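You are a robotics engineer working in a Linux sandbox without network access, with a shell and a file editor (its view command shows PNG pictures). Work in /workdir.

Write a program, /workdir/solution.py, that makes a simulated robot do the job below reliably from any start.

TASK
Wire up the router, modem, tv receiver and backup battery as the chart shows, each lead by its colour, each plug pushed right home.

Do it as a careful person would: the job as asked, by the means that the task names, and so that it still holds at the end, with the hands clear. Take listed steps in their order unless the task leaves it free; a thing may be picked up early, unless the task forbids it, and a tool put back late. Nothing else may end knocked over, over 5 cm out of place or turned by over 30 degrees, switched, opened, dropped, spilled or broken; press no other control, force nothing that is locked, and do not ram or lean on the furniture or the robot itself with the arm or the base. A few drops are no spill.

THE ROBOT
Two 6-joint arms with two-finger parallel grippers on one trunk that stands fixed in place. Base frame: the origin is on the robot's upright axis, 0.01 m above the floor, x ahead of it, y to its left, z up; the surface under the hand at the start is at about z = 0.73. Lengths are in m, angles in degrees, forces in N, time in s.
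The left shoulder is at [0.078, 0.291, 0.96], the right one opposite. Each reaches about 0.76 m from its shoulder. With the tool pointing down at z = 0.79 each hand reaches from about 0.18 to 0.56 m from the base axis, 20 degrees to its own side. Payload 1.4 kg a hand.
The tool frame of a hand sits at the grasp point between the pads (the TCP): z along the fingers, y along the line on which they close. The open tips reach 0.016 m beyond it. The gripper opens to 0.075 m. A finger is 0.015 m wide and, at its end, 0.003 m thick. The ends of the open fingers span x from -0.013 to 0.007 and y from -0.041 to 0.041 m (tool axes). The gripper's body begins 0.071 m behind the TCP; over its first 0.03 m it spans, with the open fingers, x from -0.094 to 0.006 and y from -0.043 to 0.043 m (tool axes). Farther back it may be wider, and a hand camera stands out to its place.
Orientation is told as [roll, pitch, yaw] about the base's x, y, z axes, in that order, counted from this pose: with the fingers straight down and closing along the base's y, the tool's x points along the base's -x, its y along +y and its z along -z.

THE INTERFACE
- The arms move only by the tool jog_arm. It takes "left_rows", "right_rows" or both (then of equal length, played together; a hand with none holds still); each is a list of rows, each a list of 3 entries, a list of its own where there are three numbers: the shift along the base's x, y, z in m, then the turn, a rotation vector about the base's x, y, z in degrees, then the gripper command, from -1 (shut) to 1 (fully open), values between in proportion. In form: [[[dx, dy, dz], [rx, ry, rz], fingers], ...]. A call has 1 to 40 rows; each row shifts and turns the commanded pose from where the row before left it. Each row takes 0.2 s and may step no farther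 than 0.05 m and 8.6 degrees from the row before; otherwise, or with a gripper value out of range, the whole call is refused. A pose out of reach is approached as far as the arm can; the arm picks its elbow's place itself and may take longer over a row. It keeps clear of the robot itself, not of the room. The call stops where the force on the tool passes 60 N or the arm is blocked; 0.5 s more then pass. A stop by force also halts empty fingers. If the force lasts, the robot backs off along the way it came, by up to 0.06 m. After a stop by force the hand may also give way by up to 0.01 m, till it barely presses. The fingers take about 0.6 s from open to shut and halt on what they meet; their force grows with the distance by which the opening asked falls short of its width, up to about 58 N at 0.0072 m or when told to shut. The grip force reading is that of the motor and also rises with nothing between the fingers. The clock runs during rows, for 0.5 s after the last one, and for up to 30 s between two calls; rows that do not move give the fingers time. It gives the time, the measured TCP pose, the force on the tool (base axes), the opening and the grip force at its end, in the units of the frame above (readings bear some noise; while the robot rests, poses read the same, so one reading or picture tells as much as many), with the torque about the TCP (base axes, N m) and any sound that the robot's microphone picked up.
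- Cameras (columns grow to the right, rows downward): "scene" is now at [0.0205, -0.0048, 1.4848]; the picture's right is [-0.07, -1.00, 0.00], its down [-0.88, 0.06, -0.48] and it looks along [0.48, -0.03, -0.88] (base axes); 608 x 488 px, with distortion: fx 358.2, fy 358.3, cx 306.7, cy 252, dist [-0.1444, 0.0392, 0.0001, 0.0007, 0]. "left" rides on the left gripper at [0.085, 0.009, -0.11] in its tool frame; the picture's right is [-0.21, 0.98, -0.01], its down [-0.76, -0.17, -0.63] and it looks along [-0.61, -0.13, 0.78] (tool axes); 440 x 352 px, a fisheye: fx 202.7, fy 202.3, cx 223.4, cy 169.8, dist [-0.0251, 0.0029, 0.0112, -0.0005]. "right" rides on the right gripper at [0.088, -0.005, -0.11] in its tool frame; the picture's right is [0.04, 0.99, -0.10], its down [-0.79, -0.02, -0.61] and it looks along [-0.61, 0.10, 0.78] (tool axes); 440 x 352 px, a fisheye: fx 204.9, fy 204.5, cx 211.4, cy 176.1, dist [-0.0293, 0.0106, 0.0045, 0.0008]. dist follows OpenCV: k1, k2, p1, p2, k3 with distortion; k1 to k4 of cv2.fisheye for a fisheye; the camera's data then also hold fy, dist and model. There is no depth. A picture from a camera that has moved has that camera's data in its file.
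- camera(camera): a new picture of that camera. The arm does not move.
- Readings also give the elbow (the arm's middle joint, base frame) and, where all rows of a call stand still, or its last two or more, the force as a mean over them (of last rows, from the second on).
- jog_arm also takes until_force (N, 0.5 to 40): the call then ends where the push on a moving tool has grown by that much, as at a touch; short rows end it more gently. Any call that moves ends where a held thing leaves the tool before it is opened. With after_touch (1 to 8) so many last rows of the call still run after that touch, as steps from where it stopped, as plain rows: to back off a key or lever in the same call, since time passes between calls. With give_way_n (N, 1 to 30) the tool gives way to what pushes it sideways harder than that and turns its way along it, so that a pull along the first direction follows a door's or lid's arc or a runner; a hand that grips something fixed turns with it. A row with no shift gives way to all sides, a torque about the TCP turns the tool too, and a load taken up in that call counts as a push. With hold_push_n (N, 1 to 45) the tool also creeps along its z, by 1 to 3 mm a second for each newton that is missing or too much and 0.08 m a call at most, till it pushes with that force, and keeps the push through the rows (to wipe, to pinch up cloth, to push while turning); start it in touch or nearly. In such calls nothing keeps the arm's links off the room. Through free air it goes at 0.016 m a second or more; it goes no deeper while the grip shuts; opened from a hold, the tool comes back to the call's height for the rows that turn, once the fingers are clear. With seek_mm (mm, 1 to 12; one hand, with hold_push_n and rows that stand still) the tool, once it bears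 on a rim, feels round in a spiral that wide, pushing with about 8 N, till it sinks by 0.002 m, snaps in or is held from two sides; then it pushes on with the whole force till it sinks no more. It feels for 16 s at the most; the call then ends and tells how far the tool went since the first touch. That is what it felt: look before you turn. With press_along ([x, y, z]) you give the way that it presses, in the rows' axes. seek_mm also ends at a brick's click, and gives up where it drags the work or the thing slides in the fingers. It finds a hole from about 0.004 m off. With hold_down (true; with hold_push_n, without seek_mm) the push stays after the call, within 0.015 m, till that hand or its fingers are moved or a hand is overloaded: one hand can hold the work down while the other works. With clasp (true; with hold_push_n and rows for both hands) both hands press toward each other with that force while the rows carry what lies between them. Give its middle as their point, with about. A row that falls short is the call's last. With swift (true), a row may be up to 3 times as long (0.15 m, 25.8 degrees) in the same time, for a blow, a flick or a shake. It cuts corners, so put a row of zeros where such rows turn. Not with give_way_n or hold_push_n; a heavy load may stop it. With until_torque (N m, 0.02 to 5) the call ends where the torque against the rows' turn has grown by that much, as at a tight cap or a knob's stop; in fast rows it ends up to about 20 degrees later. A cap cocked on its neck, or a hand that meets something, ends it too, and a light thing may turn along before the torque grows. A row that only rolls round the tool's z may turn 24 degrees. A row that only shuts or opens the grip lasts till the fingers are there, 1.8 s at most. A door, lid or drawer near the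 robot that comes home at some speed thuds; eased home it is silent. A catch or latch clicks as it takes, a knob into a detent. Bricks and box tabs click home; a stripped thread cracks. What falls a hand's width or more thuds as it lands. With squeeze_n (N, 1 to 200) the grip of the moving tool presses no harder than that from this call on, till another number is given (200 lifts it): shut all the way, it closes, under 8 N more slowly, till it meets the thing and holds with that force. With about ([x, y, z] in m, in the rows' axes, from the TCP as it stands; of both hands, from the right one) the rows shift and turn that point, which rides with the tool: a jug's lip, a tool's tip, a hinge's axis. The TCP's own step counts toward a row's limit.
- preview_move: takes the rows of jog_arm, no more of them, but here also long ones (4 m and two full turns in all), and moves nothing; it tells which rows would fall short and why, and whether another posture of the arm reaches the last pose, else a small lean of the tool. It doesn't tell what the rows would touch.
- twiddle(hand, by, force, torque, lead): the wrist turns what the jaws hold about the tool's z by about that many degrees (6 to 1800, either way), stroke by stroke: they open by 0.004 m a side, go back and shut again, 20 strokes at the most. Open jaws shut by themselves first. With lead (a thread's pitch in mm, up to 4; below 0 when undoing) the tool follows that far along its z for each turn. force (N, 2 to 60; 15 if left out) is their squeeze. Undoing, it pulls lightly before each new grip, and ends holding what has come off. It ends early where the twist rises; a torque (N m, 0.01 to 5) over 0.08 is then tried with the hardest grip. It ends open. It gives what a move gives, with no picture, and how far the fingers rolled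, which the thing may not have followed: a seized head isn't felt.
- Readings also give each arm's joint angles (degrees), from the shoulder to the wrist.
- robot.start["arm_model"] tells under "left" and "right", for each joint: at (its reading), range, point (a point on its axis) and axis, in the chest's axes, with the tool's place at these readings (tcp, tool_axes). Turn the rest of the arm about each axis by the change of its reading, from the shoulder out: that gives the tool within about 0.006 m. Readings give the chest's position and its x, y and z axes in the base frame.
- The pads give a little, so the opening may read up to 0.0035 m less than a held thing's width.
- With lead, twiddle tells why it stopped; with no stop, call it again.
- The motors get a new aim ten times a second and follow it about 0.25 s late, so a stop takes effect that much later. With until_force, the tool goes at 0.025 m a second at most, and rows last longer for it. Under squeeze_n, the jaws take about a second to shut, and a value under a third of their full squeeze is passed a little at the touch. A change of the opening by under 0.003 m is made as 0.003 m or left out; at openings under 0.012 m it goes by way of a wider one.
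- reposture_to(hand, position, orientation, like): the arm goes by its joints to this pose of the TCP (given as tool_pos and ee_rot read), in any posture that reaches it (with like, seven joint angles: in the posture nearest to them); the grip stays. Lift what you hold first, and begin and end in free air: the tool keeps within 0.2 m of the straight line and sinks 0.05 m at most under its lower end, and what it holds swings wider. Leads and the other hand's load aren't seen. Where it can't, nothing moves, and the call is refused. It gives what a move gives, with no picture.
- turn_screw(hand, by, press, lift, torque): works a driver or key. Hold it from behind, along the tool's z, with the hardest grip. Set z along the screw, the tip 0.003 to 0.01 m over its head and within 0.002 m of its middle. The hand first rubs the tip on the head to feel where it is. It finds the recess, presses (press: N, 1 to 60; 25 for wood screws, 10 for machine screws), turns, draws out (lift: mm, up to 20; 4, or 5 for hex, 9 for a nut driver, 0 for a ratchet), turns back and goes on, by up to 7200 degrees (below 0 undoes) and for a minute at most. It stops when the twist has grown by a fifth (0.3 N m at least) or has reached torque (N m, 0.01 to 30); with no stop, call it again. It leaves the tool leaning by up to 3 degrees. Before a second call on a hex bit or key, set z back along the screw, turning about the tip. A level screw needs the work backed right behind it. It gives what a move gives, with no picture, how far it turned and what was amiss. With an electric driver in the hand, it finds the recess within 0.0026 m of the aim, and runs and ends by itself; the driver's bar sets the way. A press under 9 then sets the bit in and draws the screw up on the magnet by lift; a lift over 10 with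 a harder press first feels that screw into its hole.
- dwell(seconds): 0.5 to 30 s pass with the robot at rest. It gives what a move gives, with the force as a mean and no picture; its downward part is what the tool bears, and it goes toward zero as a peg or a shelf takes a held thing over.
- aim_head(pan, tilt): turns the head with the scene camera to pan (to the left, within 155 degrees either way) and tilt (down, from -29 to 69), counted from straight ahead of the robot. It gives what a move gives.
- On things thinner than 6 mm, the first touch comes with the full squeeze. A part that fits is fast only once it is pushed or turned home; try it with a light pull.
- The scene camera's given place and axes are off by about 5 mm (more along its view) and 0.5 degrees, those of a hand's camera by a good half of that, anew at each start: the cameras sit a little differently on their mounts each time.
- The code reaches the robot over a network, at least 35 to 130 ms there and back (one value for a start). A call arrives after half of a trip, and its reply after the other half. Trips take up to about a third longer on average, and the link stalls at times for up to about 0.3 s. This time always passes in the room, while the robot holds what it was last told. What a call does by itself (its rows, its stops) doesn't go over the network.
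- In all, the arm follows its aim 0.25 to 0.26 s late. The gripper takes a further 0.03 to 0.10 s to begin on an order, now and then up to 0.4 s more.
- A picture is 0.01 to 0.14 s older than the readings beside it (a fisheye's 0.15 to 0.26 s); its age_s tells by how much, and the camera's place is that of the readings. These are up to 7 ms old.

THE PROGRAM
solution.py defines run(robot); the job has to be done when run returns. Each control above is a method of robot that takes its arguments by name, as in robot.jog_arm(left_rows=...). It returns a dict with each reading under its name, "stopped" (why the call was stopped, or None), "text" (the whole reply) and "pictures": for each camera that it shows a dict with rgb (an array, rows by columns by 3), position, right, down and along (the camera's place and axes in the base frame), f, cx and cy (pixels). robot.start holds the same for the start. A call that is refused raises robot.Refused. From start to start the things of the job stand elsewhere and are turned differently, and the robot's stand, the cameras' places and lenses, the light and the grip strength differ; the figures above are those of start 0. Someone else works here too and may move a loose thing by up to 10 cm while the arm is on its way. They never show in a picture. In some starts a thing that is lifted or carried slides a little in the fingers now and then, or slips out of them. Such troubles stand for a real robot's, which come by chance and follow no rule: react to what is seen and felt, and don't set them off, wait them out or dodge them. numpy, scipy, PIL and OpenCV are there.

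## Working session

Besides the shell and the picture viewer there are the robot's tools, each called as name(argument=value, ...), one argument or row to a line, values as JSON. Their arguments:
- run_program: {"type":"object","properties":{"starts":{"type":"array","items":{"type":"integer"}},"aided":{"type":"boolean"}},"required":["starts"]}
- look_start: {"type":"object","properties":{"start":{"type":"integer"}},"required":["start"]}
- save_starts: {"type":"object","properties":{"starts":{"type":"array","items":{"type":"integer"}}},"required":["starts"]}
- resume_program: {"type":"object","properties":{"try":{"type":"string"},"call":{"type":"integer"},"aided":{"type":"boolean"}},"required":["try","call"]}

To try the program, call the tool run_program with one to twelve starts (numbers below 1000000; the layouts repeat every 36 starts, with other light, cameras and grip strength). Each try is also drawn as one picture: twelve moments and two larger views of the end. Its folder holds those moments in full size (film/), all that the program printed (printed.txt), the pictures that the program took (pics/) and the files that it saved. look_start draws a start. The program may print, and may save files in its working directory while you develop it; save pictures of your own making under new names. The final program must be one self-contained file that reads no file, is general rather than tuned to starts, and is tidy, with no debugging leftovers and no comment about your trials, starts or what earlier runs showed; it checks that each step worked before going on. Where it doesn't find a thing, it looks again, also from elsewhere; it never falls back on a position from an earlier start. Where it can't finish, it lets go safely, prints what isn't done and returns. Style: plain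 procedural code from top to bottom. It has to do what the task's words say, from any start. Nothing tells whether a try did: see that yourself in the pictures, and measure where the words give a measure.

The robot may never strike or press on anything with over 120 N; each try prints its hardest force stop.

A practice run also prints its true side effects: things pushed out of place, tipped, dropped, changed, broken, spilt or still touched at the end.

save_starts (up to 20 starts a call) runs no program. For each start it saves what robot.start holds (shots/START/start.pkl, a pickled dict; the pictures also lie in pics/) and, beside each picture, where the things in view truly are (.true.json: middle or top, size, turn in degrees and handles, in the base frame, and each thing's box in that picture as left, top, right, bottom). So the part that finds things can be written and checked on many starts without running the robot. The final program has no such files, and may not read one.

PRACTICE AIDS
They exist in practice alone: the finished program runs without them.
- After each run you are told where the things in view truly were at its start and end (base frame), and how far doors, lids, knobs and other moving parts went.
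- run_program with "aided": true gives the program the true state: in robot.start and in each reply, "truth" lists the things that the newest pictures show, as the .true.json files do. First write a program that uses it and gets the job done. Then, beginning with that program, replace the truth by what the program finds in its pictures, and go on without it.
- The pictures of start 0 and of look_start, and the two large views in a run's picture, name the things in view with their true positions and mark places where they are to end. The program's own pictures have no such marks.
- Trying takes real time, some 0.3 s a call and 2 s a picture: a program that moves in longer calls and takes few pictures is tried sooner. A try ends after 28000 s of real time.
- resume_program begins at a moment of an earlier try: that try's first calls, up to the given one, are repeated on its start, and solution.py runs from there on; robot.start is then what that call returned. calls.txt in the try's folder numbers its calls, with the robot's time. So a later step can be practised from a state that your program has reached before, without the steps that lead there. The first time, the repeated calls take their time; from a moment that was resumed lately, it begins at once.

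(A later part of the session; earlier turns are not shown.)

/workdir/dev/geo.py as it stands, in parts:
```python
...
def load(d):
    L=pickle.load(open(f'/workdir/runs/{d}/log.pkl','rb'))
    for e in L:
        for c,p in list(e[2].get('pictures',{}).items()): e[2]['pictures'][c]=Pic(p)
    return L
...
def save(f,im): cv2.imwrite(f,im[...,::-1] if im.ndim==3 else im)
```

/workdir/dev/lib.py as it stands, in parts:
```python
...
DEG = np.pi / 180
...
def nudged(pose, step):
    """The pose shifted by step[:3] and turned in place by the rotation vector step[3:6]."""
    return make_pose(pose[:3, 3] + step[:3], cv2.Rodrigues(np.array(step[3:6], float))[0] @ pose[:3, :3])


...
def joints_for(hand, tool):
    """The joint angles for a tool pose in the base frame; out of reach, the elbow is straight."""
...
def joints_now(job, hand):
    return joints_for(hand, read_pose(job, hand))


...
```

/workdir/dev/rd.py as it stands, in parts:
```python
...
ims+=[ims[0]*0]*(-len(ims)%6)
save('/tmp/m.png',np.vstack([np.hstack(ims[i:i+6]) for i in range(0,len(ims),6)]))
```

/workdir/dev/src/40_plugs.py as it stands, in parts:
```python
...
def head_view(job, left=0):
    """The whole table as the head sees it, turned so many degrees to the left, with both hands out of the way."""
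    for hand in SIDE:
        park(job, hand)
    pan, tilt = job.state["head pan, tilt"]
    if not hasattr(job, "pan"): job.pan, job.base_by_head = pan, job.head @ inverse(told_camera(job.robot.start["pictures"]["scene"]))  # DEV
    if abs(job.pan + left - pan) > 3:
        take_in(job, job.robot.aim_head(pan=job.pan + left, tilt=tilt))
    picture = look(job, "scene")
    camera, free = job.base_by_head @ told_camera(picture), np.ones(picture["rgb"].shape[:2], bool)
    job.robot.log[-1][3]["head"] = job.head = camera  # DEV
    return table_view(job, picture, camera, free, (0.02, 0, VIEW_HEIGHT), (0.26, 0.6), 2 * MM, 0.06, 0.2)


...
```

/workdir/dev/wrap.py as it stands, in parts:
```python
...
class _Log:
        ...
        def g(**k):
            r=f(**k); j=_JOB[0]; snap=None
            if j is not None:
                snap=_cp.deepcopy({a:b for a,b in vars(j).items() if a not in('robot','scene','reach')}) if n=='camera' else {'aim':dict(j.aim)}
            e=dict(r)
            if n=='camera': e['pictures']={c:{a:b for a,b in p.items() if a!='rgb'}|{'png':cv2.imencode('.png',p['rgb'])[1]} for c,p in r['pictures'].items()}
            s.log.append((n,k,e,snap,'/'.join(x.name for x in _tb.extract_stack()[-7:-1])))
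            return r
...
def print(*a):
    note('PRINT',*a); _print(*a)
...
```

```bash
cd /workdir/dev; cat > wd.py <<'E'
import glob,re,sys
for d in sorted(glob.glob('/workdir/runs/0*/out.txt')):
    r=d.split('/')[-2]
    if r[:3] not in sys.argv[1:]: continue
    out=[];fin=False;k=None;cur=[]
    for l in open(d):
        if not l.startswith('['): continue
        t=l.split(']',1)[1];w=t.split()
        if w[0]=='grip': fin='FINAL' in t
        if w[0] in('TURN','HAUL','FETCH'): fin=False; cur.append(w[0][0]) if cur else None
        if w[0]=='see': k=w[1]
        if w[0]=='shut:' and k in('network','flat'): cur.append(w[2] if fin else '('+w[2].split('.')[0]+')')
        if w[0]=='IN':
            if k in('network','flat'): out.append(k[0]+' '+' '.join(cur))
            cur=[]
    print(r[:3],r[9:],' | '.join(out),'| LEFT '+' '.join(cur) if cur else '')
E
python3 wd.py 030 037 042 048
```

```text
030 37 n 14.0 | f 16.2 | n 14.0 | n 14.0 
030 42 f 15.7 | n 13.9 | n 13.9 | n 13.9 | n 13.9 
030 43 n 14.6 | n 14.3 | f 16.2 | n 14.2 | n 14.2 
030 44 f 16.2 | n 11.9 14.1 | n 14.1 | n 14.1 | n 14.3 
037 45 f (16) 16.0 | n 13.8 | n (14) 14.1 | n 12.1 14.1 | n 13.9 
037 46 n 14.0 | n 14.0 | f 16.0 | n 14.0 | n 14.0 
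037 47 n 14.0 | n (14) 14.0 | f 16.1 | n (13) 14.0 | n 14.0 
037 48 f 16.2 | n (14) | n (2) 14.1 | n (14) 14.1 | n 14.3 
037 49 f 16.0 | n (14) 14.3 | n 14.3 | n (14) 14.0 | n 14.0 
042 50 n (14) 14.4 | n 14.1 | f 16.2 
042 51 n (14) 14.3 | n 14.3 | f (18) 16.5 | n (16) H T T T T T T 14.3 | n (14) 14.3 
042 52 n 14.1 | n 14.1 | f 16.4 | n 14.2 | n 14.1 
042 53 f 16.2 | n 14.0 | n 14.0 | n 14.4 | n (14) 14.0 | n 14.4 | n 14.0 
042 54 f 16.3 | n 14.5 | n 14.5 | n 14.5 | n 14.5 | LEFT 10.4
048 55 n (14) T 14.3 | n (14) (19) 12.3 14.3 | f 16.4 | f 16.4 | n (12) T (14) 14.0 | n 14.3 
048 56 n (14) 14.1 | n 14.6 | f 16.1 | n 14.1 | n 14.1 
048 57 f 16.2 16.5 | n 14.2 | n 14.2 | n 14.2 | n 14.2 
048 60 n 18.7 14.1 | n (17) 18.7 18.7 18.1 H (18) 12.2 12.2 T 16.1 14.1 | n 12.2 12.5 16.1 12.5 H 14.5 | f 16.1 | n (14) (14) 14.1 | n (14) 14.1 
048 68 f (10) 10.1 9.8 H (17) 16.5 | n 14.2 | n (14) 13.9 | n (14) (14) 14.2 | n (13) 14.2 
048 70 n (14) T 14.6 | n (14) | f 16.5 | n 14.2 | n 14.2 
```

```bash
cd /workdir/dev; grep -E "shut|see |STOP" ../runs/048_start70/out.txt | awk -F'[][ ]+' '$2>=450' | sed -E 's/ +/ /g; s/F\[[^]]*\]//; s/^\[([0-9]+) [0-9.]+\]/\1/; s/T\[[-0-9.]+, [-0-9.]+,/T[/; s/ crowd.*//; s/ ahead.*T/ T/' | cut -c1-70 | paste -sd' ' | sed 's/ \([0-9]*\) see/\n\1/g' | cut -c1-190 | head -20; W=120 ./show.sh 048_start55 656 712 | head -30; sed -n '/^def search_lead/,/^def [a-r]/p' src/40_plugs.py
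```

```text
452 see lead [-193.1 -224.3] -178 score 1.0 469 shut: width 3.9 T[ 0.689] 110.0 16
485 lead [-190.4 -299.4] 174 score 1.0 503 shut: width 0.9 T[ 0.625] 62.0 12
517 lead [-196.2 -274.9] -176 score 0.99 534 shut: width 0.9 T[ 0.777] -78.0 90
548 lead [-183.4 -274.1] -173 score 1.0 566 shut: width 3.9 T[ 0.687] 105.0 15
582 lead [-191.3 -286. ] 179 score 1.0 600 shut: width 0.9 T[ 0.777] -78.0 90
614 lead [-177.7 -257.6] -176 score 1.0 632 shut: width 3.9 T[ 0.69] 114.0 14
648 lead [-173.5 -295.3] 166 score 0.0
659 lead [-154.7 -288.1] 179 score 0.0
670 lead [-137.7 -277.9] -168 score 0.0
681 lead [-173.6 -295.5] 165 score 0.0
692 lead [-121.1 -266.5] -179 score 0.0
703 lead [-155.2 -288.2] 179 score 0.0
714 lead [-102.8 -259.8] 178 score 0.0
725 lead [-190.8 -277.2] -177 score 1.0 742 shut: width 0.9 T[ 0.777] -78.0 90
756 lead [-195.5 -257.8] -170 score 0.98 773 shut: width 3.9 T[ 0.691] 121.0 15
789 lead [-193. -272.] 178 score 0.68 806 shut: width 0.9 T[ 0.777] -78.0 90
820 lead [-167.4 -250.3] -177 score 0.99 837 shut: width 3.9 T[ 0.693] 118.0 16
853 lead [-182.2 -285.5] 158 score 0.0
864 lead [-144. -273.9] -175 score 0.0
875 lead [ -89.3 -251.5] 171 score 0.0
656 TURN blue [-89.0 481.] 123 ('left', -3, 15, 40)
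658 see lead [14.8 355.0 ] 93 score 0.0 crowd 0.0
661 TURN blue [-90.0 481.] 124 ('left', -3, 15, 60)
663 see lead [1.4 367.9] 119 score 0.0 crowd 0.0
666 TURN blue [-90.0 481.] 124 ('left', -3, 15, 40)
668 see lead [16.0 354.2] 91 score 0.0 crowd 0.0
671 TURN blue [-90.0 481.] 124 ('left', -3, 15, 40)
673 see lead [-5.7 337.8] 127 score 1.0 crowd 0.07
675 down: floor 1.0 miss [1.46 1.26 0.0 ] F[1.1 0.6 -7.3] w18.3 T[0.363, 0.399, 0.772] 106.0 90
676 shut: width 4.4 ahead 2.8 z 1.0 F[1.3 0.7 -7.7] w3.5 T[0.363, 0.399, 0.772] 106.0 90
677 out at [-60.0 256.31] 57 h 267 cost 3.0
684 TURN blue [-86.0 196.] 63 ('left', -3, 15, 60)
686 see lead [-153.4 68.8] 60 score 0.97 crowd 0.6
688 down: floor -0.1 miss [0.79 0.84 0.0 ] F[0.8 -1.5 -11.8] w19.4 T[0.297, 0.313, 0.751] -98.0 90
689 shut: width 3.8 ahead 4.8 z -0.2 F[1.3 -1.6 -12.5] w2.9 T[0.297, 0.313, 0.751] -137.0 90
690 out at [-60.0 258.66] 53 h 283 cost 2.8
697 NEXT blue network [-82.0 166.] 56 0.73 L 38 to ROUTER LAN 5
697 grip ('left', (-3, 15, 0.0, (3.2)))
699 see network [-90.2 158.5] 61 score 0.79 crowd 0.3
701 down: floor 11.5 miss [0.98 0.35 0.0 ] F[2.8 -1.2 -23.5] w24.9 T[0.317, 0.286, 0.753] -107.0 83
706 NEXT blue network [-104.0 148.] -160 0.64 L 49 to TV RECEIVER LAN 6
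706 grip ('left', (0, 15, 0.14, (6.5)))
708 see lead [-134.6 93.4] 53 score 0.95 crowd 0.42
710 down: floor -0.3 miss [0.44 0.18 0.0 ] F[0.7 -1.1 -10.3] w17.1 T[0.301, 0.281, 0.752] -100.0 86
711 shut: width 4.4 ahead 4.7 z -0.3 F[1.0 -1.3 -10.9] w3.5 T[0.302, 0.28, 0.752] -97.0 86
712 lay at [-147.0 200.] from 53 to 70
def search_lead(view, spot):
    """The stretch of a lead that lies nearest to a spot and runs about its way."""
    line = corners(np.arange(-12, 13, 2), (-1, 1), [0]) * MM
    options = list(product(np.arange(-18, 18.1, 0.75) * MM, spot.heading + np.arange(-24, 25, 4) * DEG))
    across = rot_z(spot.heading)[:, 1]
    scores = value_at(view, view.maps[spot.colour], [spot.place + aside * across + line @ rot_z(way).T for aside, way in options]).mean(1)
    best = np.argmax(scores - 25 * np.abs(options)[:, 0])
    return SimpleNamespace(colour=spot.colour, kind="lead", view=view, score=scores[best], heading=options[best][1],
                           place=spot.place + options[best][0] * across)


def trace_lead(view, colour, start, heading):
    """Follows a lead from the middle of a plug with this heading; gives places along it and its way at each."""
    lead = cv2.GaussianBlur(view.maps[colour], (0, 0), 0.8)
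    crest = np.clip(3 * lead / (cv2.dilate(lead, np.ones((3, 3))) + 0.01) - 1.5, 0, 1)
    found = np.minimum(lead / 0.3, np.where(cv2.blur(lead, (7, 7)) < 0.55, 1, 0.65)) * crest - 0.5
    gains = np.float32(np.where(view.bare & (view.clutter < lead + 0.25), found, np.maximum(found, -0.08)))
    bends = np.linspace(-30, 30, 9) * DEG
    ways = np.full((1, 5), heading + np.pi)
    paths = start + direction(ways) * np.arange(5)[:, None] * TRACE_STEP
    scores, best = np.zeros(1), (0, paths[0], ways[0])
    while scores.max() > best[0] - 5 and ways.shape[1] < 140:
        way, parent = (ways[:, -1:] + bends).ravel(), np.repeat(np.arange(len(ways)), len(bends))
        place = paths[parent, -1] + direction(way) * TRACE_STEP
        score = (scores[:, None] - 2 * bends ** 2).ravel() + value_at(view, gains, place)
        order = np.argsort(-score)
        states = np.round(np.c_[place[:, :2] / (3 * MM), way / (15 * DEG)]) @ [1e6, 1e3, 1]
        kept = order[np.sort(np.unique(states[order], return_index=True)[1])[:300]]
        again = (np.linalg.norm(paths[parent[kept], :-3] - place[kept, None], axis=-1) < 6 * MM).any(1)
        scores = score[kept] - 0.9 * again
        paths, ways = np.hstack([paths[parent[kept]], place[kept, None]]), np.c_[ways[parent[kept]], way[kept]]
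        if scores.max() > best[0]:
            best = scores.max(), paths[scores.argmax()], ways[scores.argmax()]
    return best[1:]


def end_of(view, colour, start, heading):
```

```bash
cd /workdir/dev; export OMP_NUM_THREADS=1; cat > hw.py <<'E'
# hand picture + its table view at given calls
from geo import *
import sys
ims=[]
for a in sys.argv[1:]:
    if '_' in a: r=a;L=load(r);continue
    e=L[int(a)][2];p=list(e['pictures'].values())[0];im=cv2.resize(p['rgb'],(330,264))
    v=cv2.resize(cv2.imdecode(e['view'],1)[...,::-1],(264,264)) if 'view' in e else np.zeros((264,264,3),np.uint8)
    im=np.ascontiguousarray(np.hstack([im,v]));cv2.putText(im,r[9:]+':'+a,(3,14),0,.5,(255,0,255));ims.append(im)
n=min(3,len(ims));ims+=[ims[0]*0]*(-len(ims)%n)
save('/tmp/m.png',np.vstack([np.hstack(ims[i:i+n]) for i in range(0,len(ims),n)]))
E
rm -f /tmp/m.png; python3 hw.py 048_start70 485 648 670 853 048_start55 658 673; sed -n '1,/^def search_lead/p' src/40_plugs.py
```

```text
# ---------------------------------------------------------------- seeing plugs and leads

# A plug's frame lies in the middle of its body, x toward the metal nose. Millimetres at size 1:
# the body's width and height, then the nose's length, width and height.
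PLUGS = {"round": (12, 12, 9.5, 5.5, 5.5), "network": (14.2, 12, 14, 12, 8.3), "flat": (16, 10, 10, 12.3, 4.5)}
HALF_BODY, LEAD_WIDTH = 13, 4
HALF_LEADS = {"short": 0.21, "long": 0.31}
TRACE_STEP, VIEW_HEIGHT = 5 * MM, 6 * MM
HUES = {"red": 358, "yellow": 46, "green": 132, "blue": 218}
FULL_TINTS = {"red": 0.39, "yellow": 0.39, "green": 0.28, "blue": 0.39}
LEAST_RATING = 0.96
TABLE_X, TABLE_Y = (-0.235, 0.4), (-0.59, 0.59)


def plug_parts(kind, size):
    """Points in a plug's frame whose hulls are its body, its sleeve and its nose."""
    def ring(x, width, height, rounded):
        turn = np.arange(16) * np.pi / 8 if rounded else np.arange(1, 8, 2) * np.pi / 4
        gain = 0.5 if rounded else 0.5 ** 0.5
        return np.c_[turn * 0 + x, gain * width * np.cos(turn), gain * height * np.sin(turn)] * size * MM

    width, height, length, *nose = PLUGS[kind]
    return (np.vstack([ring(x, width, height, kind == "round") for x in (-HALF_BODY, HALF_BODY)]),
            np.vstack([ring(-HALF_BODY, 7, 7, True), ring(-HALF_BODY - 10, 5, 5, True)]),
            np.vstack([ring(x, *nose, kind == "round") for x in (HALF_BODY, HALF_BODY + length)]))


def on_table(points, margin=0.0):
    x, y = points[..., 0], points[..., 1]
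    return (x > TABLE_X[0] + margin) & (x < TABLE_X[1]) & (y > TABLE_Y[0] + margin) & (y < TABLE_Y[1] - margin)


def box_blocks(job, margin=0.0):
    """The lowest and highest corner of each box."""
    return [box_corners(box, job.size, margin)[[0, -1]] for box in BOXES]


def tab_blocks(job):
    """The same for the tabs by which the boxes are screwed down."""
    return [on_box(box, np.array([[-25, -13, 0], [0, 13, 4]]), job.size) for box in BOXES]


def plug_blocks(sockets):
    """The same for plugs that sit in these sockets."""
    return [socket.place + np.array([[-40, -10, -9], [0, 10, 9]]) * MM for socket in sockets]


def filled(job):
    return [socket for socket in job.sockets if socket.filled]


def meets(blocks, eye, points):
    """Which lines of sight, from the eye through the points, run into a block."""
    hit = np.zeros(points.shape[:-1], bool)
    for block in blocks:
        ends = (block - eye) / (points - eye + 1e-12)[..., None, :]
        hit |= np.maximum(ends.min(-2).max(-1), 0) < ends.max(-2).min(-1)
    return hit


def colour_maps(rgb, pale):
    """For each bright colour, from 0 to 1, how much the pixels have of it beyond a pale tint."""
    hue, saturation, value = cv2.split(cv2.cvtColor(np.float32(rgb), cv2.COLOR_RGB2HSV))
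    tint = saturation * np.minimum(value / 0.4, 1) - pale
    return {colour: np.float32(np.clip(tint / FULL_TINTS[colour], 0, 1) * np.clip(2.5 - abs((hue - own + 180) % 360 - 180) / 12, 0, 1))
            for colour, own in HUES.items()}


def table_view(job, picture, camera, free, middle, half, cell, pale, shadow):
    """A picture spread out on the table, with a map from 0 to 1 for each lead's colour, and one for them all."""
    xs, ys = (middle[i] + np.arange(-round(half[i] / cell), round(half[i] / cell) + 1) * cell for i in (0, 1))
    grid = np.stack(np.meshgrid(xs, ys, [middle[2]], indexing="ij"), -1)[:, :, 0]
    pixels = project(picture, camera, grid)
    seen = (sample(np.pad(np.float32(free[1:-1, 1:-1]), 1), pixels) > 0.99) & on_table(grid)
    boxes = meets(box_blocks(job, 3) + tab_blocks(job), camera[:3, 3], grid)
    seen &= ~meets(plug_blocks(filled(job)), camera[:3, 3], grid) & (boxes | ~meets([job.chart], camera[:3, 3], grid))
    bare = seen & ~boxes
    rgb = sample(np.float32(picture["rgb"]), pixels) + 4
    white = np.median(rgb[bare], axis=0) if bare.any() else np.float32([128] * 3)
    rgb /= white
    maps = {colour: found * seen for colour, found in colour_maps(rgb, np.where(bare, pale, 0.28)).items()}
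    value = rgb.max(-1)
    window = cv2.getStructuringElement(cv2.MORPH_ELLIPSE, (round(16 * MM / cell) * 2 + 1,) * 2)
    ground = cv2.morphologyEx(np.minimum(cv2.GaussianBlur(value, (0, 0), 2), 1.1) * bare, cv2.MORPH_CLOSE, window)
    darkness, neutral = 1 - value / (ground + 1e-3), np.clip(7 * rgb.min(-1) / value - 4, 0, 1) * bare
    clutter = np.max([*maps.values(), np.clip((darkness - shadow) / 0.25, 0, 1) * neutral], axis=0)
    maps["black"] = np.clip((darkness - 0.2) / 0.3, 0, 1) * neutral
    return SimpleNamespace(grid=grid, cell=cell, eye=camera[:3, 3], seen=seen, bare=bare, maps=maps,
                           rgb=rgb,  # DEV
                           clutter=clutter)


def value_at(view, values, places):
    """What a map of a view holds at some places on the table."""
    cells = (np.reshape(places, (-1, 3)) - view.grid[0, 0])[:, 1::-1] / view.cell
    return sample(np.float32(values), cells.reshape(-1, np.shape(places)[-2], 2)).reshape(np.shape(places)[:-1])


def as_seen(view, points):
    """The places on the table at which points above it show in a view."""
    sights = points - view.eye
    return view.eye + sights * (view.grid[0, 0, 2] - view.eye[2]) / sights[..., 2:]


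def head_view(job, left=0):
    """The whole table as the head sees it, turned so many degrees to the left, with both hands out of the way."""
    for hand in SIDE:
        park(job, hand)
    pan, tilt = job.state["head pan, tilt"]
    if not hasattr(job, "pan"): job.pan, job.base_by_head = pan, job.head @ inverse(told_camera(job.robot.start["pictures"]["scene"]))  # DEV
    if abs(job.pan + left - pan) > 3:
        take_in(job, job.robot.aim_head(pan=job.pan + left, tilt=tilt))
    picture = look(job, "scene")
    camera, free = job.base_by_head @ told_camera(picture), np.ones(picture["rgb"].shape[:2], bool)
    job.robot.log[-1][3]["head"] = job.head = camera  # DEV
    return table_view(job, picture, camera, free, (0.02, 0, VIEW_HEIGHT), (0.26, 0.6), 2 * MM, 0.06, 0.2)


def hand_view(job, hand, place):
    """The table round a place as a hand's camera sees it."""
    picture = look(job, hand)
    place_hand(job, hand, picture)
    camera = tool_now(job, hand) @ job.mount[hand]
    return table_view(job, picture, camera, clear_of_hand(job, hand, picture, 1), place, (0.08, 0.08), 0.75 * MM, 0.14, 0.42)


def plug_stencil(view, parts, place, heading):
    """Weights that add up to one on the colour map of a plug that lies at about this place."""
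    reach, sight = round(36 * MM / view.cell), place - view.eye

    def shade(points, grown=0.0):
        points = points @ rot_z(heading).T
        flat = (points - points[:, 2:] * sight / sight[2])[:, None, 1::-1] + grown * unit(corners((-1, 0, 1), (-1, 0, 1), [0])[:, :2])
        mask = np.zeros((6 * reach + 3,) * 2, np.float32)
        paint_hull(mask, (flat.reshape(-1, 2) / view.cell + reach) * 3 + 1)
        return cv2.resize(mask, (2 * reach + 1,) * 2, interpolation=cv2.INTER_AREA)

    body, sleeve, nose = parts
    inside, beside = shade(body), 1 - shade(body, 1 * MM)
    zones = ((0.65, inside * (1 - shade(nose))), (0.35, shade(sleeve, -0.5 * MM) * beside),
             (-0.6, shade(body, 4 * MM) * (1 - inside) * (1 - shade(sleeve, 1 * MM))), (-0.4, shade(nose) * beside))
    return sum(weight * zone / max(zone.sum(), 20 * (MM / view.cell) ** 2) for weight, zone in zones)


def search_plug(job, view, colour, kind, near, reach, headings):
    """The place and heading, within reach of a place, at which a plug fits the view best."""
    span = round(36 * MM / view.cell) + round(reach / view.cell)
    middle = np.round((near[:2] - view.grid[0, 0, :2]) / view.cell)
    known = view.bare if colour == "black" else view.seen
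    window = cv2.warpAffine(np.float32(np.where(known, view.maps[colour] ** 1.4, 0.3)), np.c_[np.eye(2), span - middle[::-1]],
                            (2 * span + 1,) * 2, borderValue=0.3)
    parts, place, best = plug_parts(kind, job.size), view.grid[0, 0] + np.r_[middle, 0] * view.cell, None
    for heading in headings:
        scores = cv2.matchTemplate(window, np.float32(plug_stencil(view, parts, place, heading)), cv2.TM_CCORR)
        _, score, _, at = cv2.minMaxLoc(scores)
        if best is None or score > best.score:
            shift = (np.array(at[::-1]) - len(scores) // 2) * view.cell
            best = SimpleNamespace(colour=colour, kind=kind, view=view, score=score, heading=heading, place=place + np.r_[shift, 0])
    return best


def search_any_plug(job, view, colour, near, reach, heading=None):
    """The same for whichever kind of plug that lead has, lying about at a heading or any way round."""
    kinds = sorted({socket.kind for socket in job.sockets if socket.colour == colour and not socket.filled})
    headings = np.arange(0, 360, 9) * DEG if heading is None else heading + np.arange(-27, 28, 9) * DEG
    rough = max((search_plug(job, view, colour, kind, near, reach, headings) for kind in kinds), key=lambda plug: plug.score)
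    return max((search_plug(job, view, colour, kind, rough.place, 4 * MM, rough.heading + np.arange(-8, 9, 2) * DEG) for kind in kinds),
               key=lambda plug: plug.score)


def rating_of(view, plug):
    """How sure a find is: a true plug fits well, has a long lead behind it or one that leaves the table, and none ahead."""
    ahead = plug.place + corners(range(22, 40, 3), range(-9, 10, 2), [0]) * MM @ rot_z(plug.heading).T
    behind = min(len(plug.path), 25) if on_table(plug.path[-1], 12 * MM) else 20
    return plug.score + behind / 50 - 0.1 * value_at(view, view.maps[plug.colour], ahead).reshape(6, -1).max(1).mean()


def find_plugs(job, view, colour):
    """What looks like plugs of a colour on the table, the surest first, each with the path of its lead."""
    thick = cv2.GaussianBlur(np.float32(view.maps[colour]), (0, 0), 5 * MM / view.cell)
    found, plugs = [], []
    while thick.max() > 0.45 and len(found) < 16:
        place = view.grid[np.unravel_index(thick.argmax(), thick.shape)]
        thick[np.linalg.norm(view.grid - place, axis=-1) < 16 * MM] = 0
        plug = search_any_plug(job, view, colour, place, 14 * MM)
        found += [plug, search_any_plug(job, view, colour, plug.place, 10 * MM, plug.heading + np.pi)]
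    for plug in found:
        plug.path, plug.ways = trace_lead(view, colour, plug.place, plug.heading)
        plug.rating = rating_of(view, plug)
    for plug in sorted(found, key=lambda plug: -plug.rating):
        offsets = [abs((plug.place - other.place) @ rot_z(other.heading)) for other in plugs]
        if plug.rating > LEAST_RATING and all(along > 24 * MM or across > 9 * MM for along, across, _ in offsets):
            plugs.append(plug)
    return plugs


def crowding(spot, first, last):
    """How much lies beside a stretch of a plug or lead, in mm along it, where the fingers have to go."""
    edge = PLUGS.get(spot.kind, [LEAD_WIDTH])[0] / 2 + 3.3 * spot.view.cell / MM
    sides = np.array([corners(np.arange(first, last + 1, 1.5), side * np.linspace(edge, edge + 8, 6), [0]) for side in (1, -1)])
    return value_at(spot.view, spot.view.clutter, as_seen(spot.view, spot.place) + sides * MM @ rot_z(spot.heading).T).mean(1).max()


def search_lead(view, spot):
```

View /tmp/m.png

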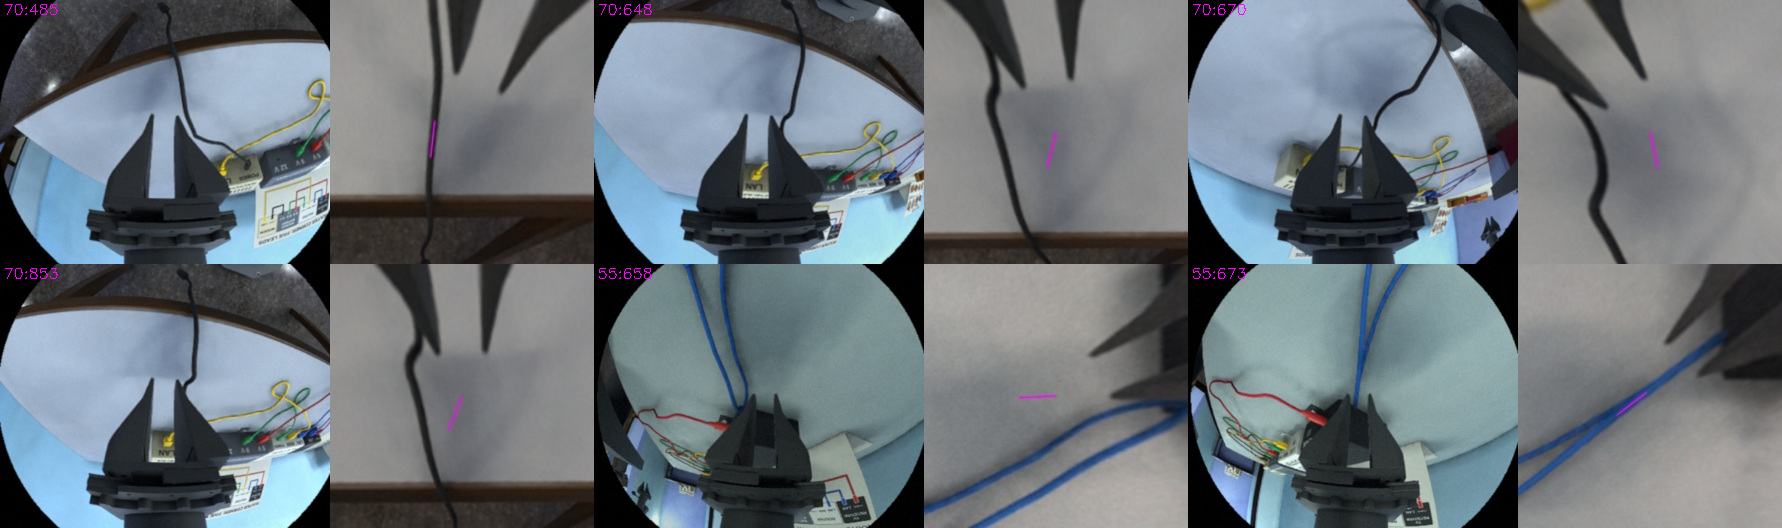

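```bash
cd /workdir/dev; cp -r src src048; sed -n '/^def end_of/,$p' src/40_plugs.py; cat ed.py; cat xh.py; cat build.py
```

```text
def end_of(view, colour, start, heading):
    """The far end of a lead, as a plug that could not be made out."""
    path, ways = trace_lead(view, colour, start, heading)
    end = SimpleNamespace(colour=colour, kind=None, view=view, score=0, place=path[-3], heading=ways[-5:-2].mean())
    end.path, end.ways = trace_lead(view, colour, end.place, end.heading)
    return end


def some_end(view, colour):
    """An end of a lead that shows no plug, followed from where the lead is clearest."""
    lead = view.maps[colour]
    clearest = view.grid.reshape(-1, 3)[(cv2.blur(lead, (25, 25)) * lead).argmax()]
    ways = np.arange(0, 360, 30) * DEG
    rays = clearest - direction(ways)[:, None] * np.arange(8)[:, None] * TRACE_STEP
    return end_of(view, colour, clearest, ways[value_at(view, lead, rays).sum(1).argmax()])


def loose_ends(job, colour):
    """The ends of a lead that are in no socket, each with the lead's path from it and with the other end."""
    view, length = job.scene, round(2 * half_length(job, colour) / TRACE_STEP)
    plugs, socket = find_plugs(job, view, colour), next((socket for socket in filled(job) if socket.colour == colour), None)
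    if socket:
        first = SimpleNamespace(kind=socket.kind, place=as_seen(view, socket.place - [HALF_BODY * MM, 0, 0]), heading=0.0)
        first.path, first.ways = trace_lead(view, colour, first.place, first.heading)
    else:
        first = plugs.pop(0) if plugs else some_end(view, colour)
    for plug in plugs:
        plug.rating -= 0.15 * bool(times_near(plug.place, first.path[:length - 8][8:-8], 5 * MM))
    second = max((plug for plug in plugs if plug.rating > LEAST_RATING), key=lambda plug: plug.rating, default=None)
    second = second or end_of(view, colour, first.place, first.heading)
    for end, other in ((first, second), (second, first)):
        end.other, end.seated, end.at_edge = other, bool(socket) and end is first, not on_table(end.place, 0.04)
        end.hangs = end.at_edge and not end.kind and len(end.path) < length - 20
    return [second] if socket else [first, second]


def find_lead(job, colour):
    """The loose ends of a lead, or none if it can't be found. Where it shows no plug, the head looks to either side as well."""
    ends = loose_ends(job, colour)
    for left in (20, -20, 0):
        if not any(end.kind for end in ends):
            job.scene = head_view(job, left)
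            ends = loose_ends(job, colour)
    return ends if len(ends[0].path) + len(ends[0].other.path) > 16 else []


def shows_lead(job, socket):
    """Whether a lead of its colour is seen to come out of a socket."""
    stub = socket.place + corners(range(-62, -43, 3), range(-14, 15, 2), [-3]) * MM
    return value_at(job.scene, job.scene.maps[socket.colour], as_seen(job.scene, stub)).reshape(7, -1).max(1).mean() > 0.04


def onto_lids(job, places):
    """Places of the head's view; those that show on a box's lid are moved up there."""
    eye, places = job.scene.eye, np.array(places)
    for low, high in box_blocks(job):
        above = eye + (places - eye) * (high[2] + VIEW_HEIGHT - eye[2]) / (places - eye)[:, 2:]
        inside = ((above > low + 3 * MM) & (above < high - 3 * MM))[:, :2].all(1)
        places[inside] = above[inside]
    return places


def half_length(job, colour):
    """Half the length of a lead: the long ones are for sockets that lie far apart."""
    return HALF_LEADS["long" if np.ptp([socket.place[1] for socket in job.sockets if socket.colour == colour]) > 0.2 else "short"]


def hairpin_of(job, ends):
    """A loose lead keeps the shape of a hairpin. Gives its bend, the place between its plugs, its heading and half length."""
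    def span(path):
        return np.min([np.linalg.norm(path - end.place, axis=-1) for end in ends], axis=0)

    half = half_length(job, ends[0].colour)
    strands = [onto_lids(job, end.path[:span(end.path[:round(1.3 * half / TRACE_STEP)]).argmax() + 1]) for end in ends]
    bend, mouth = max((strand[-1] for strand in strands), key=span), (ends[0].place + ends[1].place) / 2
    x, y, _ = mouth - bend
    return SimpleNamespace(colour=ends[0].colour, ends=ends, strands=strands, bend=bend, mouth=mouth, heading=np.arctan2(y, x), half=half)


def sub(f,a,b):
    f='/workdir/dev/src/'+f;s=open(f).read(); assert s.count(a)>=1,(f,a); open(f,'w').write(s.replace(a,b,1))
def put(f,name,text):
    """replace a top-level function"""
    import re
    f='/workdir/dev/src/'+f;s=open(f).read();a=s.index(f'def {name}(');m=re.search(r'\n\n\n|\Z',s[a:])
    open(f,'w').write(s[:a]+(text.strip('\n')+'\n\n\n' if text.strip() else '')+s[a+m.end():])
def finish(job):
    job.state=job.robot.dwell(seconds=0.5)
    job.rolls=getattr(job,"rolls",0)
    global ROUNDS
    ROUNDS=NR
    wire_up(job)
    head_view(job)
import sys,glob,pickle,base64
src=''.join(open(f).read() for f in sorted(glob.glob('/workdir/dev/src/*.py'))).rstrip()+'\n'
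clean=''.join(l for l in src.splitlines(True) if not l.rstrip().endswith('# DEV'))
open('/workdir/dev/lib.py','w').write(src+'def note(*a): print(*a)\n')
a=sys.argv[1:]
extra=''
for x in list(a):
    if ':' in x:
        a.remove(x);r,i=x.split(':');i=int(i)
        L=pickle.load(open(f'/workdir/runs/{r}/log.pkl','rb'))
        assert L[i][0]=='camera',[(k,L[k][0]) for k in range(i-3,i+4)]
        extra=f"\n_SNAP={base64.b64encode(pickle.dumps(L[i][3]))!r}\n"+'''
def resume(robot):
    import base64
    _JOB[0]=SimpleNamespace(**_pk.loads(base64.b64decode(_SNAP)));_JOB[0].robot=robot;_JOB[0].reach={}
    return _JOB[0]
'''
if a:
    if a[0]=='final': open('/workdir/solution.py','w').write(clean)
    else: open('/workdir/solution.py','w').write(src+'\n\n'+''.join(open('/workdir/dev/'+f).read() for f in a if f!='dev')+open('/workdir/dev/wrap.py').read()+extra)
```

```bash
cd /workdir/dev; cat > ak.py <<'E'
import glob,re,sys,numpy as np
R=[]
for d in sorted(glob.glob('/workdir/runs/0*/out.txt')):
    r=d.split('/')[-2]
    if r[:3] not in sys.argv[1:]: continue
    c=None
    for l in open(d):
        if not l.startswith('['): continue
        i=l[1:].split()[0];t=l.split(']',1)[1];w=t.split();v=[[float(x) for x in g.split()] for g in re.findall(r'\[([-0-9. e+]+)\]',t)]
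        if w[0]=='grip': c=dict(r=r[:3]+'_'+r[9:]+':'+i,a=int(t.split('FINAL')[1].split("'")[0]),L=[],P=[]) if 'FINAL' in t else None
        if c is None: continue
        if w[0]=='see': c['k']=w[1][0]
        if w[0]=='shut:': c['ah']=float(w[4])
        if w[0]=='light': c['L'].append(v[0][0])
        if w[0]=='push' and len(c['L'])==1: c['P'].append(v[0][0])
        if w[0]=='rest': c['R']=v[0][0]
        if w[0] in('IN','lay') and c['L']: R.append(c);c=None
for c in R:
    if c['a'] or c['L'][0]<1.5: print(c['r'],c['k'],c['a'],c['ah'],c['L'],c['P'][:4],c.get('R'))
print(len(R))
E
python3 ak.py 030 037 042 048
```

```text
Traceback (most recent call last):
  File "/workdir/dev/ak.py", line 10, in <module>
    if w[0]=='grip': c=dict(r=r[:3]+'_'+r[9:]+':'+i,a=int(t.split('FINAL')[1].split("'")[0]),L=[],P=[]) if 'FINAL' in t else None
                                                      ~~~^^^^^^^^^^^^^^^^^^^^^^^^^^^^^^^^^^^
ValueError: invalid literal for int() with base 10: ''
```

```bash
cd /workdir/dev; sed -i "s/split(\"'\")\[0\])/split(\"'\")[0] or 0)/" ak.py; python3 ak.py 030 037 042 048
```

```text
030_37:182 r 0 8.0 [0.4] [1.0, 0.9, 4.6, 6.7] 7.3
037_47:295 r 0 12.1 [-0.7] [3.8, 11.4, 14.7] 9.1
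042_53:376 r 0 12.9 [-1.9] [-1.5, 0.8, 5.5] 5.8
042_54:625 r 0 7.2 [-1.3] [-1.2, -1.1, -1.1, 3.1] 7.9
048_55:129 n 20 8.5 [8.0] [11.6, 15.8, 20.1] 20.6
048_55:315 r -28 11.3 [-2.3, -2.4, -1.2, 4.5, 3.3, 3.2] [-2.9, -3.1, -3.7, -3.6] None
048_55:505 r -12 9.2 [2.2] [2.2, 3.9, 4.3, 4.5] 10.7
048_55:549 f 12 11.1 [8.7] [11.0, 11.4, 11.9, 12.2] 16.8
048_60:415 n -20 6.4 [-1.1] [2.5, 3.0, 9.4] 8.3
048_68:59 r -20 11.1 [2.3] [4.1, 4.3, 5.3, 5.4] 10.5
048_68:257 f 28 11.8 [6.8] [8.6, 8.9, 11.4, 11.8] 14.3
048_68:398 r 0 12.0 [1.3] [2.9, 2.6, 3.5, 3.6] 9.4
197
```

```bash
cd /workdir/dev; export OMP_NUM_THREADS=1; cat > oo.py <<'E'
from lib import *
from geo import *
import sys
np.set_printoptions(precision=1)
r,a,b,hand=sys.argv[1:5];L=load(r);first=True
for i in range(int(a),int(b)):
    e=L[i][2]
    if hand+'_ee_rot' not in e: continue
    job=SimpleNamespace(state=e);aim=L[i][3]['aim'][hand]
    for row in L[i][1].get(hand+'_rows',[]): aim=nudged(aim,np.r_[row[0],np.array(row[1])*DEG])
    o={k:v for k,v in e.items() if 'reach' in k}
    if o and first: print(o);first=False
    print(i,L[i][4].split('/')[-4],'aim',(joints_for(hand,aim)/DEG).round().astype(int),'now',(joints_now(job,hand)/DEG).round().astype(int),np.round(e[hand+'_ft_force']).astype(int),'OOR' if o else '')
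E
python3 oo.py 048_start55 370 406 left
```

```text
370 touch_front aim [  20    9   59 -107   -4   -4] now [  20    9   61 -102   -4   -5] [-6 -1  0] 
371 push aim [  20   10   60 -114   -3   -4] now [  20   10   62 -105   -4   -4] [-3 -1  4] 
372 push aim [  20    9   57 -120   -5   -5] now [  20   10   61 -105   -4   -5] [-16  -5   2] 
373 push aim [  20    9   61 -133   -6   -5] now [  20   10   65 -113   -5   -5] [-11  -4   6] 
374 push aim [  18    8   55 -128    0    0] now [  18   10   61 -107   -1   -1] [-23  -7   0] 
375 push aim [  20    9   51 -124   -4   -5] now [  20   10   58 -100   -4   -4] [-26 -10   1] 
376 push aim [  21    8   55 -132   -8   -9] now [  21   10   60 -105   -6   -8] [-11  -4   0] 
377 push aim [  20    8   58 -139   -3   -4] now [  20   10   63 -111   -4   -4] [-18  -5   6] 
378 back_off aim [  20   10   63 -113   -4   -4] now [  20   10   64 -110   -4   -4] [-1  2  0] 
379 back_off aim [  20    8   64 -105   -5   -5] now [  20   10   63 -108   -4   -5] [  8   0 -14] 
380 back_off aim [ 21  10  62 -99  -4  -5] now [  21   10   61 -105   -4   -5] [ 10   2 -12] 
{'left hand out of reach, approached as far as the arm can': "row 3 (row 3: the arm would meet the robot's body; short by 0.005 m and 1.0 degrees)"}
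381 back_off aim [ 21  10  65 -94  -4  -5] now [  21   10   62 -105   -5   -5] [ 9  2 -8] OOR
382 back_off aim [  21   10   61 -106   -5   -5] now [  21   10   61 -105   -5   -5] [ 8  0 -8] 
384 settle aim [  21    8   64 -107   -4   -6] now [  21   10   61 -105   -5   -5] [ 9  2 -8] OOR
385 settle aim [  21    8   64 -107   -5   -6] now [  21   10   61 -105   -5   -5] [ 8  2 -7] OOR
386 settle aim [  21    9   64 -106   -5   -6] now [  21   10   61 -105   -5   -5] [10  2 -6] OOR
387 settle aim [  21   10   62 -106   -4   -5] now [  21   10   61 -105   -5   -5] [ 9  3 -6] OOR
388 touch_front aim [  21   12   60 -105   -4   -5] now [  21   10   61 -105   -5   -5] [-2 -1  5] 
389 settle aim [  21    9   64 -107   -5   -6] now [  21   10   61 -105   -5   -5] [ 6  0 -1] OOR
390 settle aim [  21    9   64 -107   -5   -6] now [  21   10   61 -105   -5   -5] [ 6  1 -1] OOR
391 settle aim [  21    9   64 -106   -5   -6] now [  21   10   61 -105   -5   -5] [ 5  0 -1] OOR
392 settle aim [  21   11   63 -106   -5   -6] now [  21   10   61 -105   -5   -5] [5 0 1] OOR
393 touch_front aim [  21   12   60 -106   -4   -5] now [  21   10   61 -105   -5   -5] [-7 -4 13] 
394 touch_front aim [  21   10   60 -108   -5   -5] now [  21   10   61 -105   -5   -5] [ 4  2 -2] 
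395 push aim [  20   11   57 -110   -3   -5] now [  21   10   61 -104   -4   -5] [-6 -3  0] 
396 push aim [  21   11   57 -115   -3   -5] now [  20   10   60 -104   -4   -5] [-3 -2 -7] 
397 push aim [  21   11   61 -126   -3   -5] now [  21   10   64 -111   -4   -5] [ 10   0 -14] 
398 push aim [  19   10   56 -120    1   -1] now [  20   10   61 -105   -2   -1] [ -3  -2 -11] 
399 push aim [  21   11   52 -116   -1   -5] now [  20   10   58 -100   -3   -4] [ -4  -6 -11] 
400 push aim [  22   10   56 -122   -3   -9] now [  21   10   60 -104   -6   -8] [  5  -3 -10] 
401 push aim [  21   10   59 -129    0   -5] now [  20   10   63 -109   -4   -4] [  7   0 -14] 
402 back_off aim [  20   10   62 -110   -4   -4] now [  20   10   63 -109   -4   -4] [ 5  0 -3] 
403 back_off aim [  21    8   64 -104   -5   -5] now [  21   10   63 -109   -4   -4] [ 9  2 -8] OOR
404 back_off aim [ 21  10  62 -98  -5  -5] now [  21   10   63 -109   -4   -4] [10  2 -6] OOR
405 back_off aim [ 21  10  63 -93  -4  -5] now [  21   10   63 -109   -4   -4] [ 8  1 -6] OOR
```

```bash
cd /workdir/dev; grep -h "out of reach" ../runs/0[2-4]*/out.txt | sed -E "s/.*arm can': //" | sed -E 's/[0-9]+\.[0-9]+/F/g; s/[0-9]+/N/g' | sort | uniq -c | sort -rn | cut -c1-250; grep -c "out of reach" ../runs/0[2-4]*/out.txt | grep -v ":0" | sed 's/..\/runs\///; s/\/out.txt//' | paste -sd' '; export OMP_NUM_THREADS=1; cat > oo2.py <<'E'
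from lib import *
from geo import *
import sys,re
for r in sys.argv[1:]:
    L=load(r);n=0
    for i,l in enumerate(L):
        o=[v for k,v in l[2].items() if 'reach' in k]
        if o and n<9:
            n+=1;rows=[v for k,v in l[1].items() if 'rows' in k][0];k=int(re.search(r'\d+',o[0])[0])
            print(r,i,l[4].split('/')[-4],len(rows),round(np.linalg.norm(rows[k-1][0]),4),round(np.linalg.norm(rows[k-1][1]),1),o[0][:7],o[0][15:45],o[0][-26:])
E
python3 oo2.py 048_start55
```

```text
     68 "row N (row N: the arm would meet the robot's body; short by F m and F degrees)"}
      1 "row N (row N: the arm can't take that pose from this posture; short by F m and F degrees)"}
025_start36:3 025_start37:24 025_start43:2 037_start45:1 047_start51:2 048_start55:37
048_start55 381 back_off 10 0.0047 0.8 row 3 ( he arm would meet the robot's  y 0.005 m and 1.0 degrees)
048_start55 384 settle 3 0.0041 0.2 row 2 ( he arm would meet the robot's  y 0.004 m and 0.0 degrees)
048_start55 385 settle 2 0.0048 0.4 row 1 ( he arm would meet the robot's  y 0.005 m and 0.0 degrees)
048_start55 386 settle 3 0.0035 0.2 row 1 ( he arm would meet the robot's  y 0.003 m and 0.0 degrees)
048_start55 387 settle 2 0.0037 0.3 row 1 ( he arm would meet the robot's  y 0.003 m and 0.0 degrees)
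048_start55 389 settle 4 0.0043 0.2 row 2 ( he arm would meet the robot's  y 0.003 m and 0.0 degrees)
048_start55 390 settle 3 0.0041 0.1 row 1 ( he arm would meet the robot's  y 0.004 m and 0.0 degrees)
048_start55 391 settle 3 0.0042 0.1 row 1 ( he arm would meet the robot's  y 0.004 m and 0.0 degrees)
048_start55 392 settle 3 0.0045 0.4 row 1 ( he arm would meet the robot's  y 0.004 m and 0.0 degrees)
```

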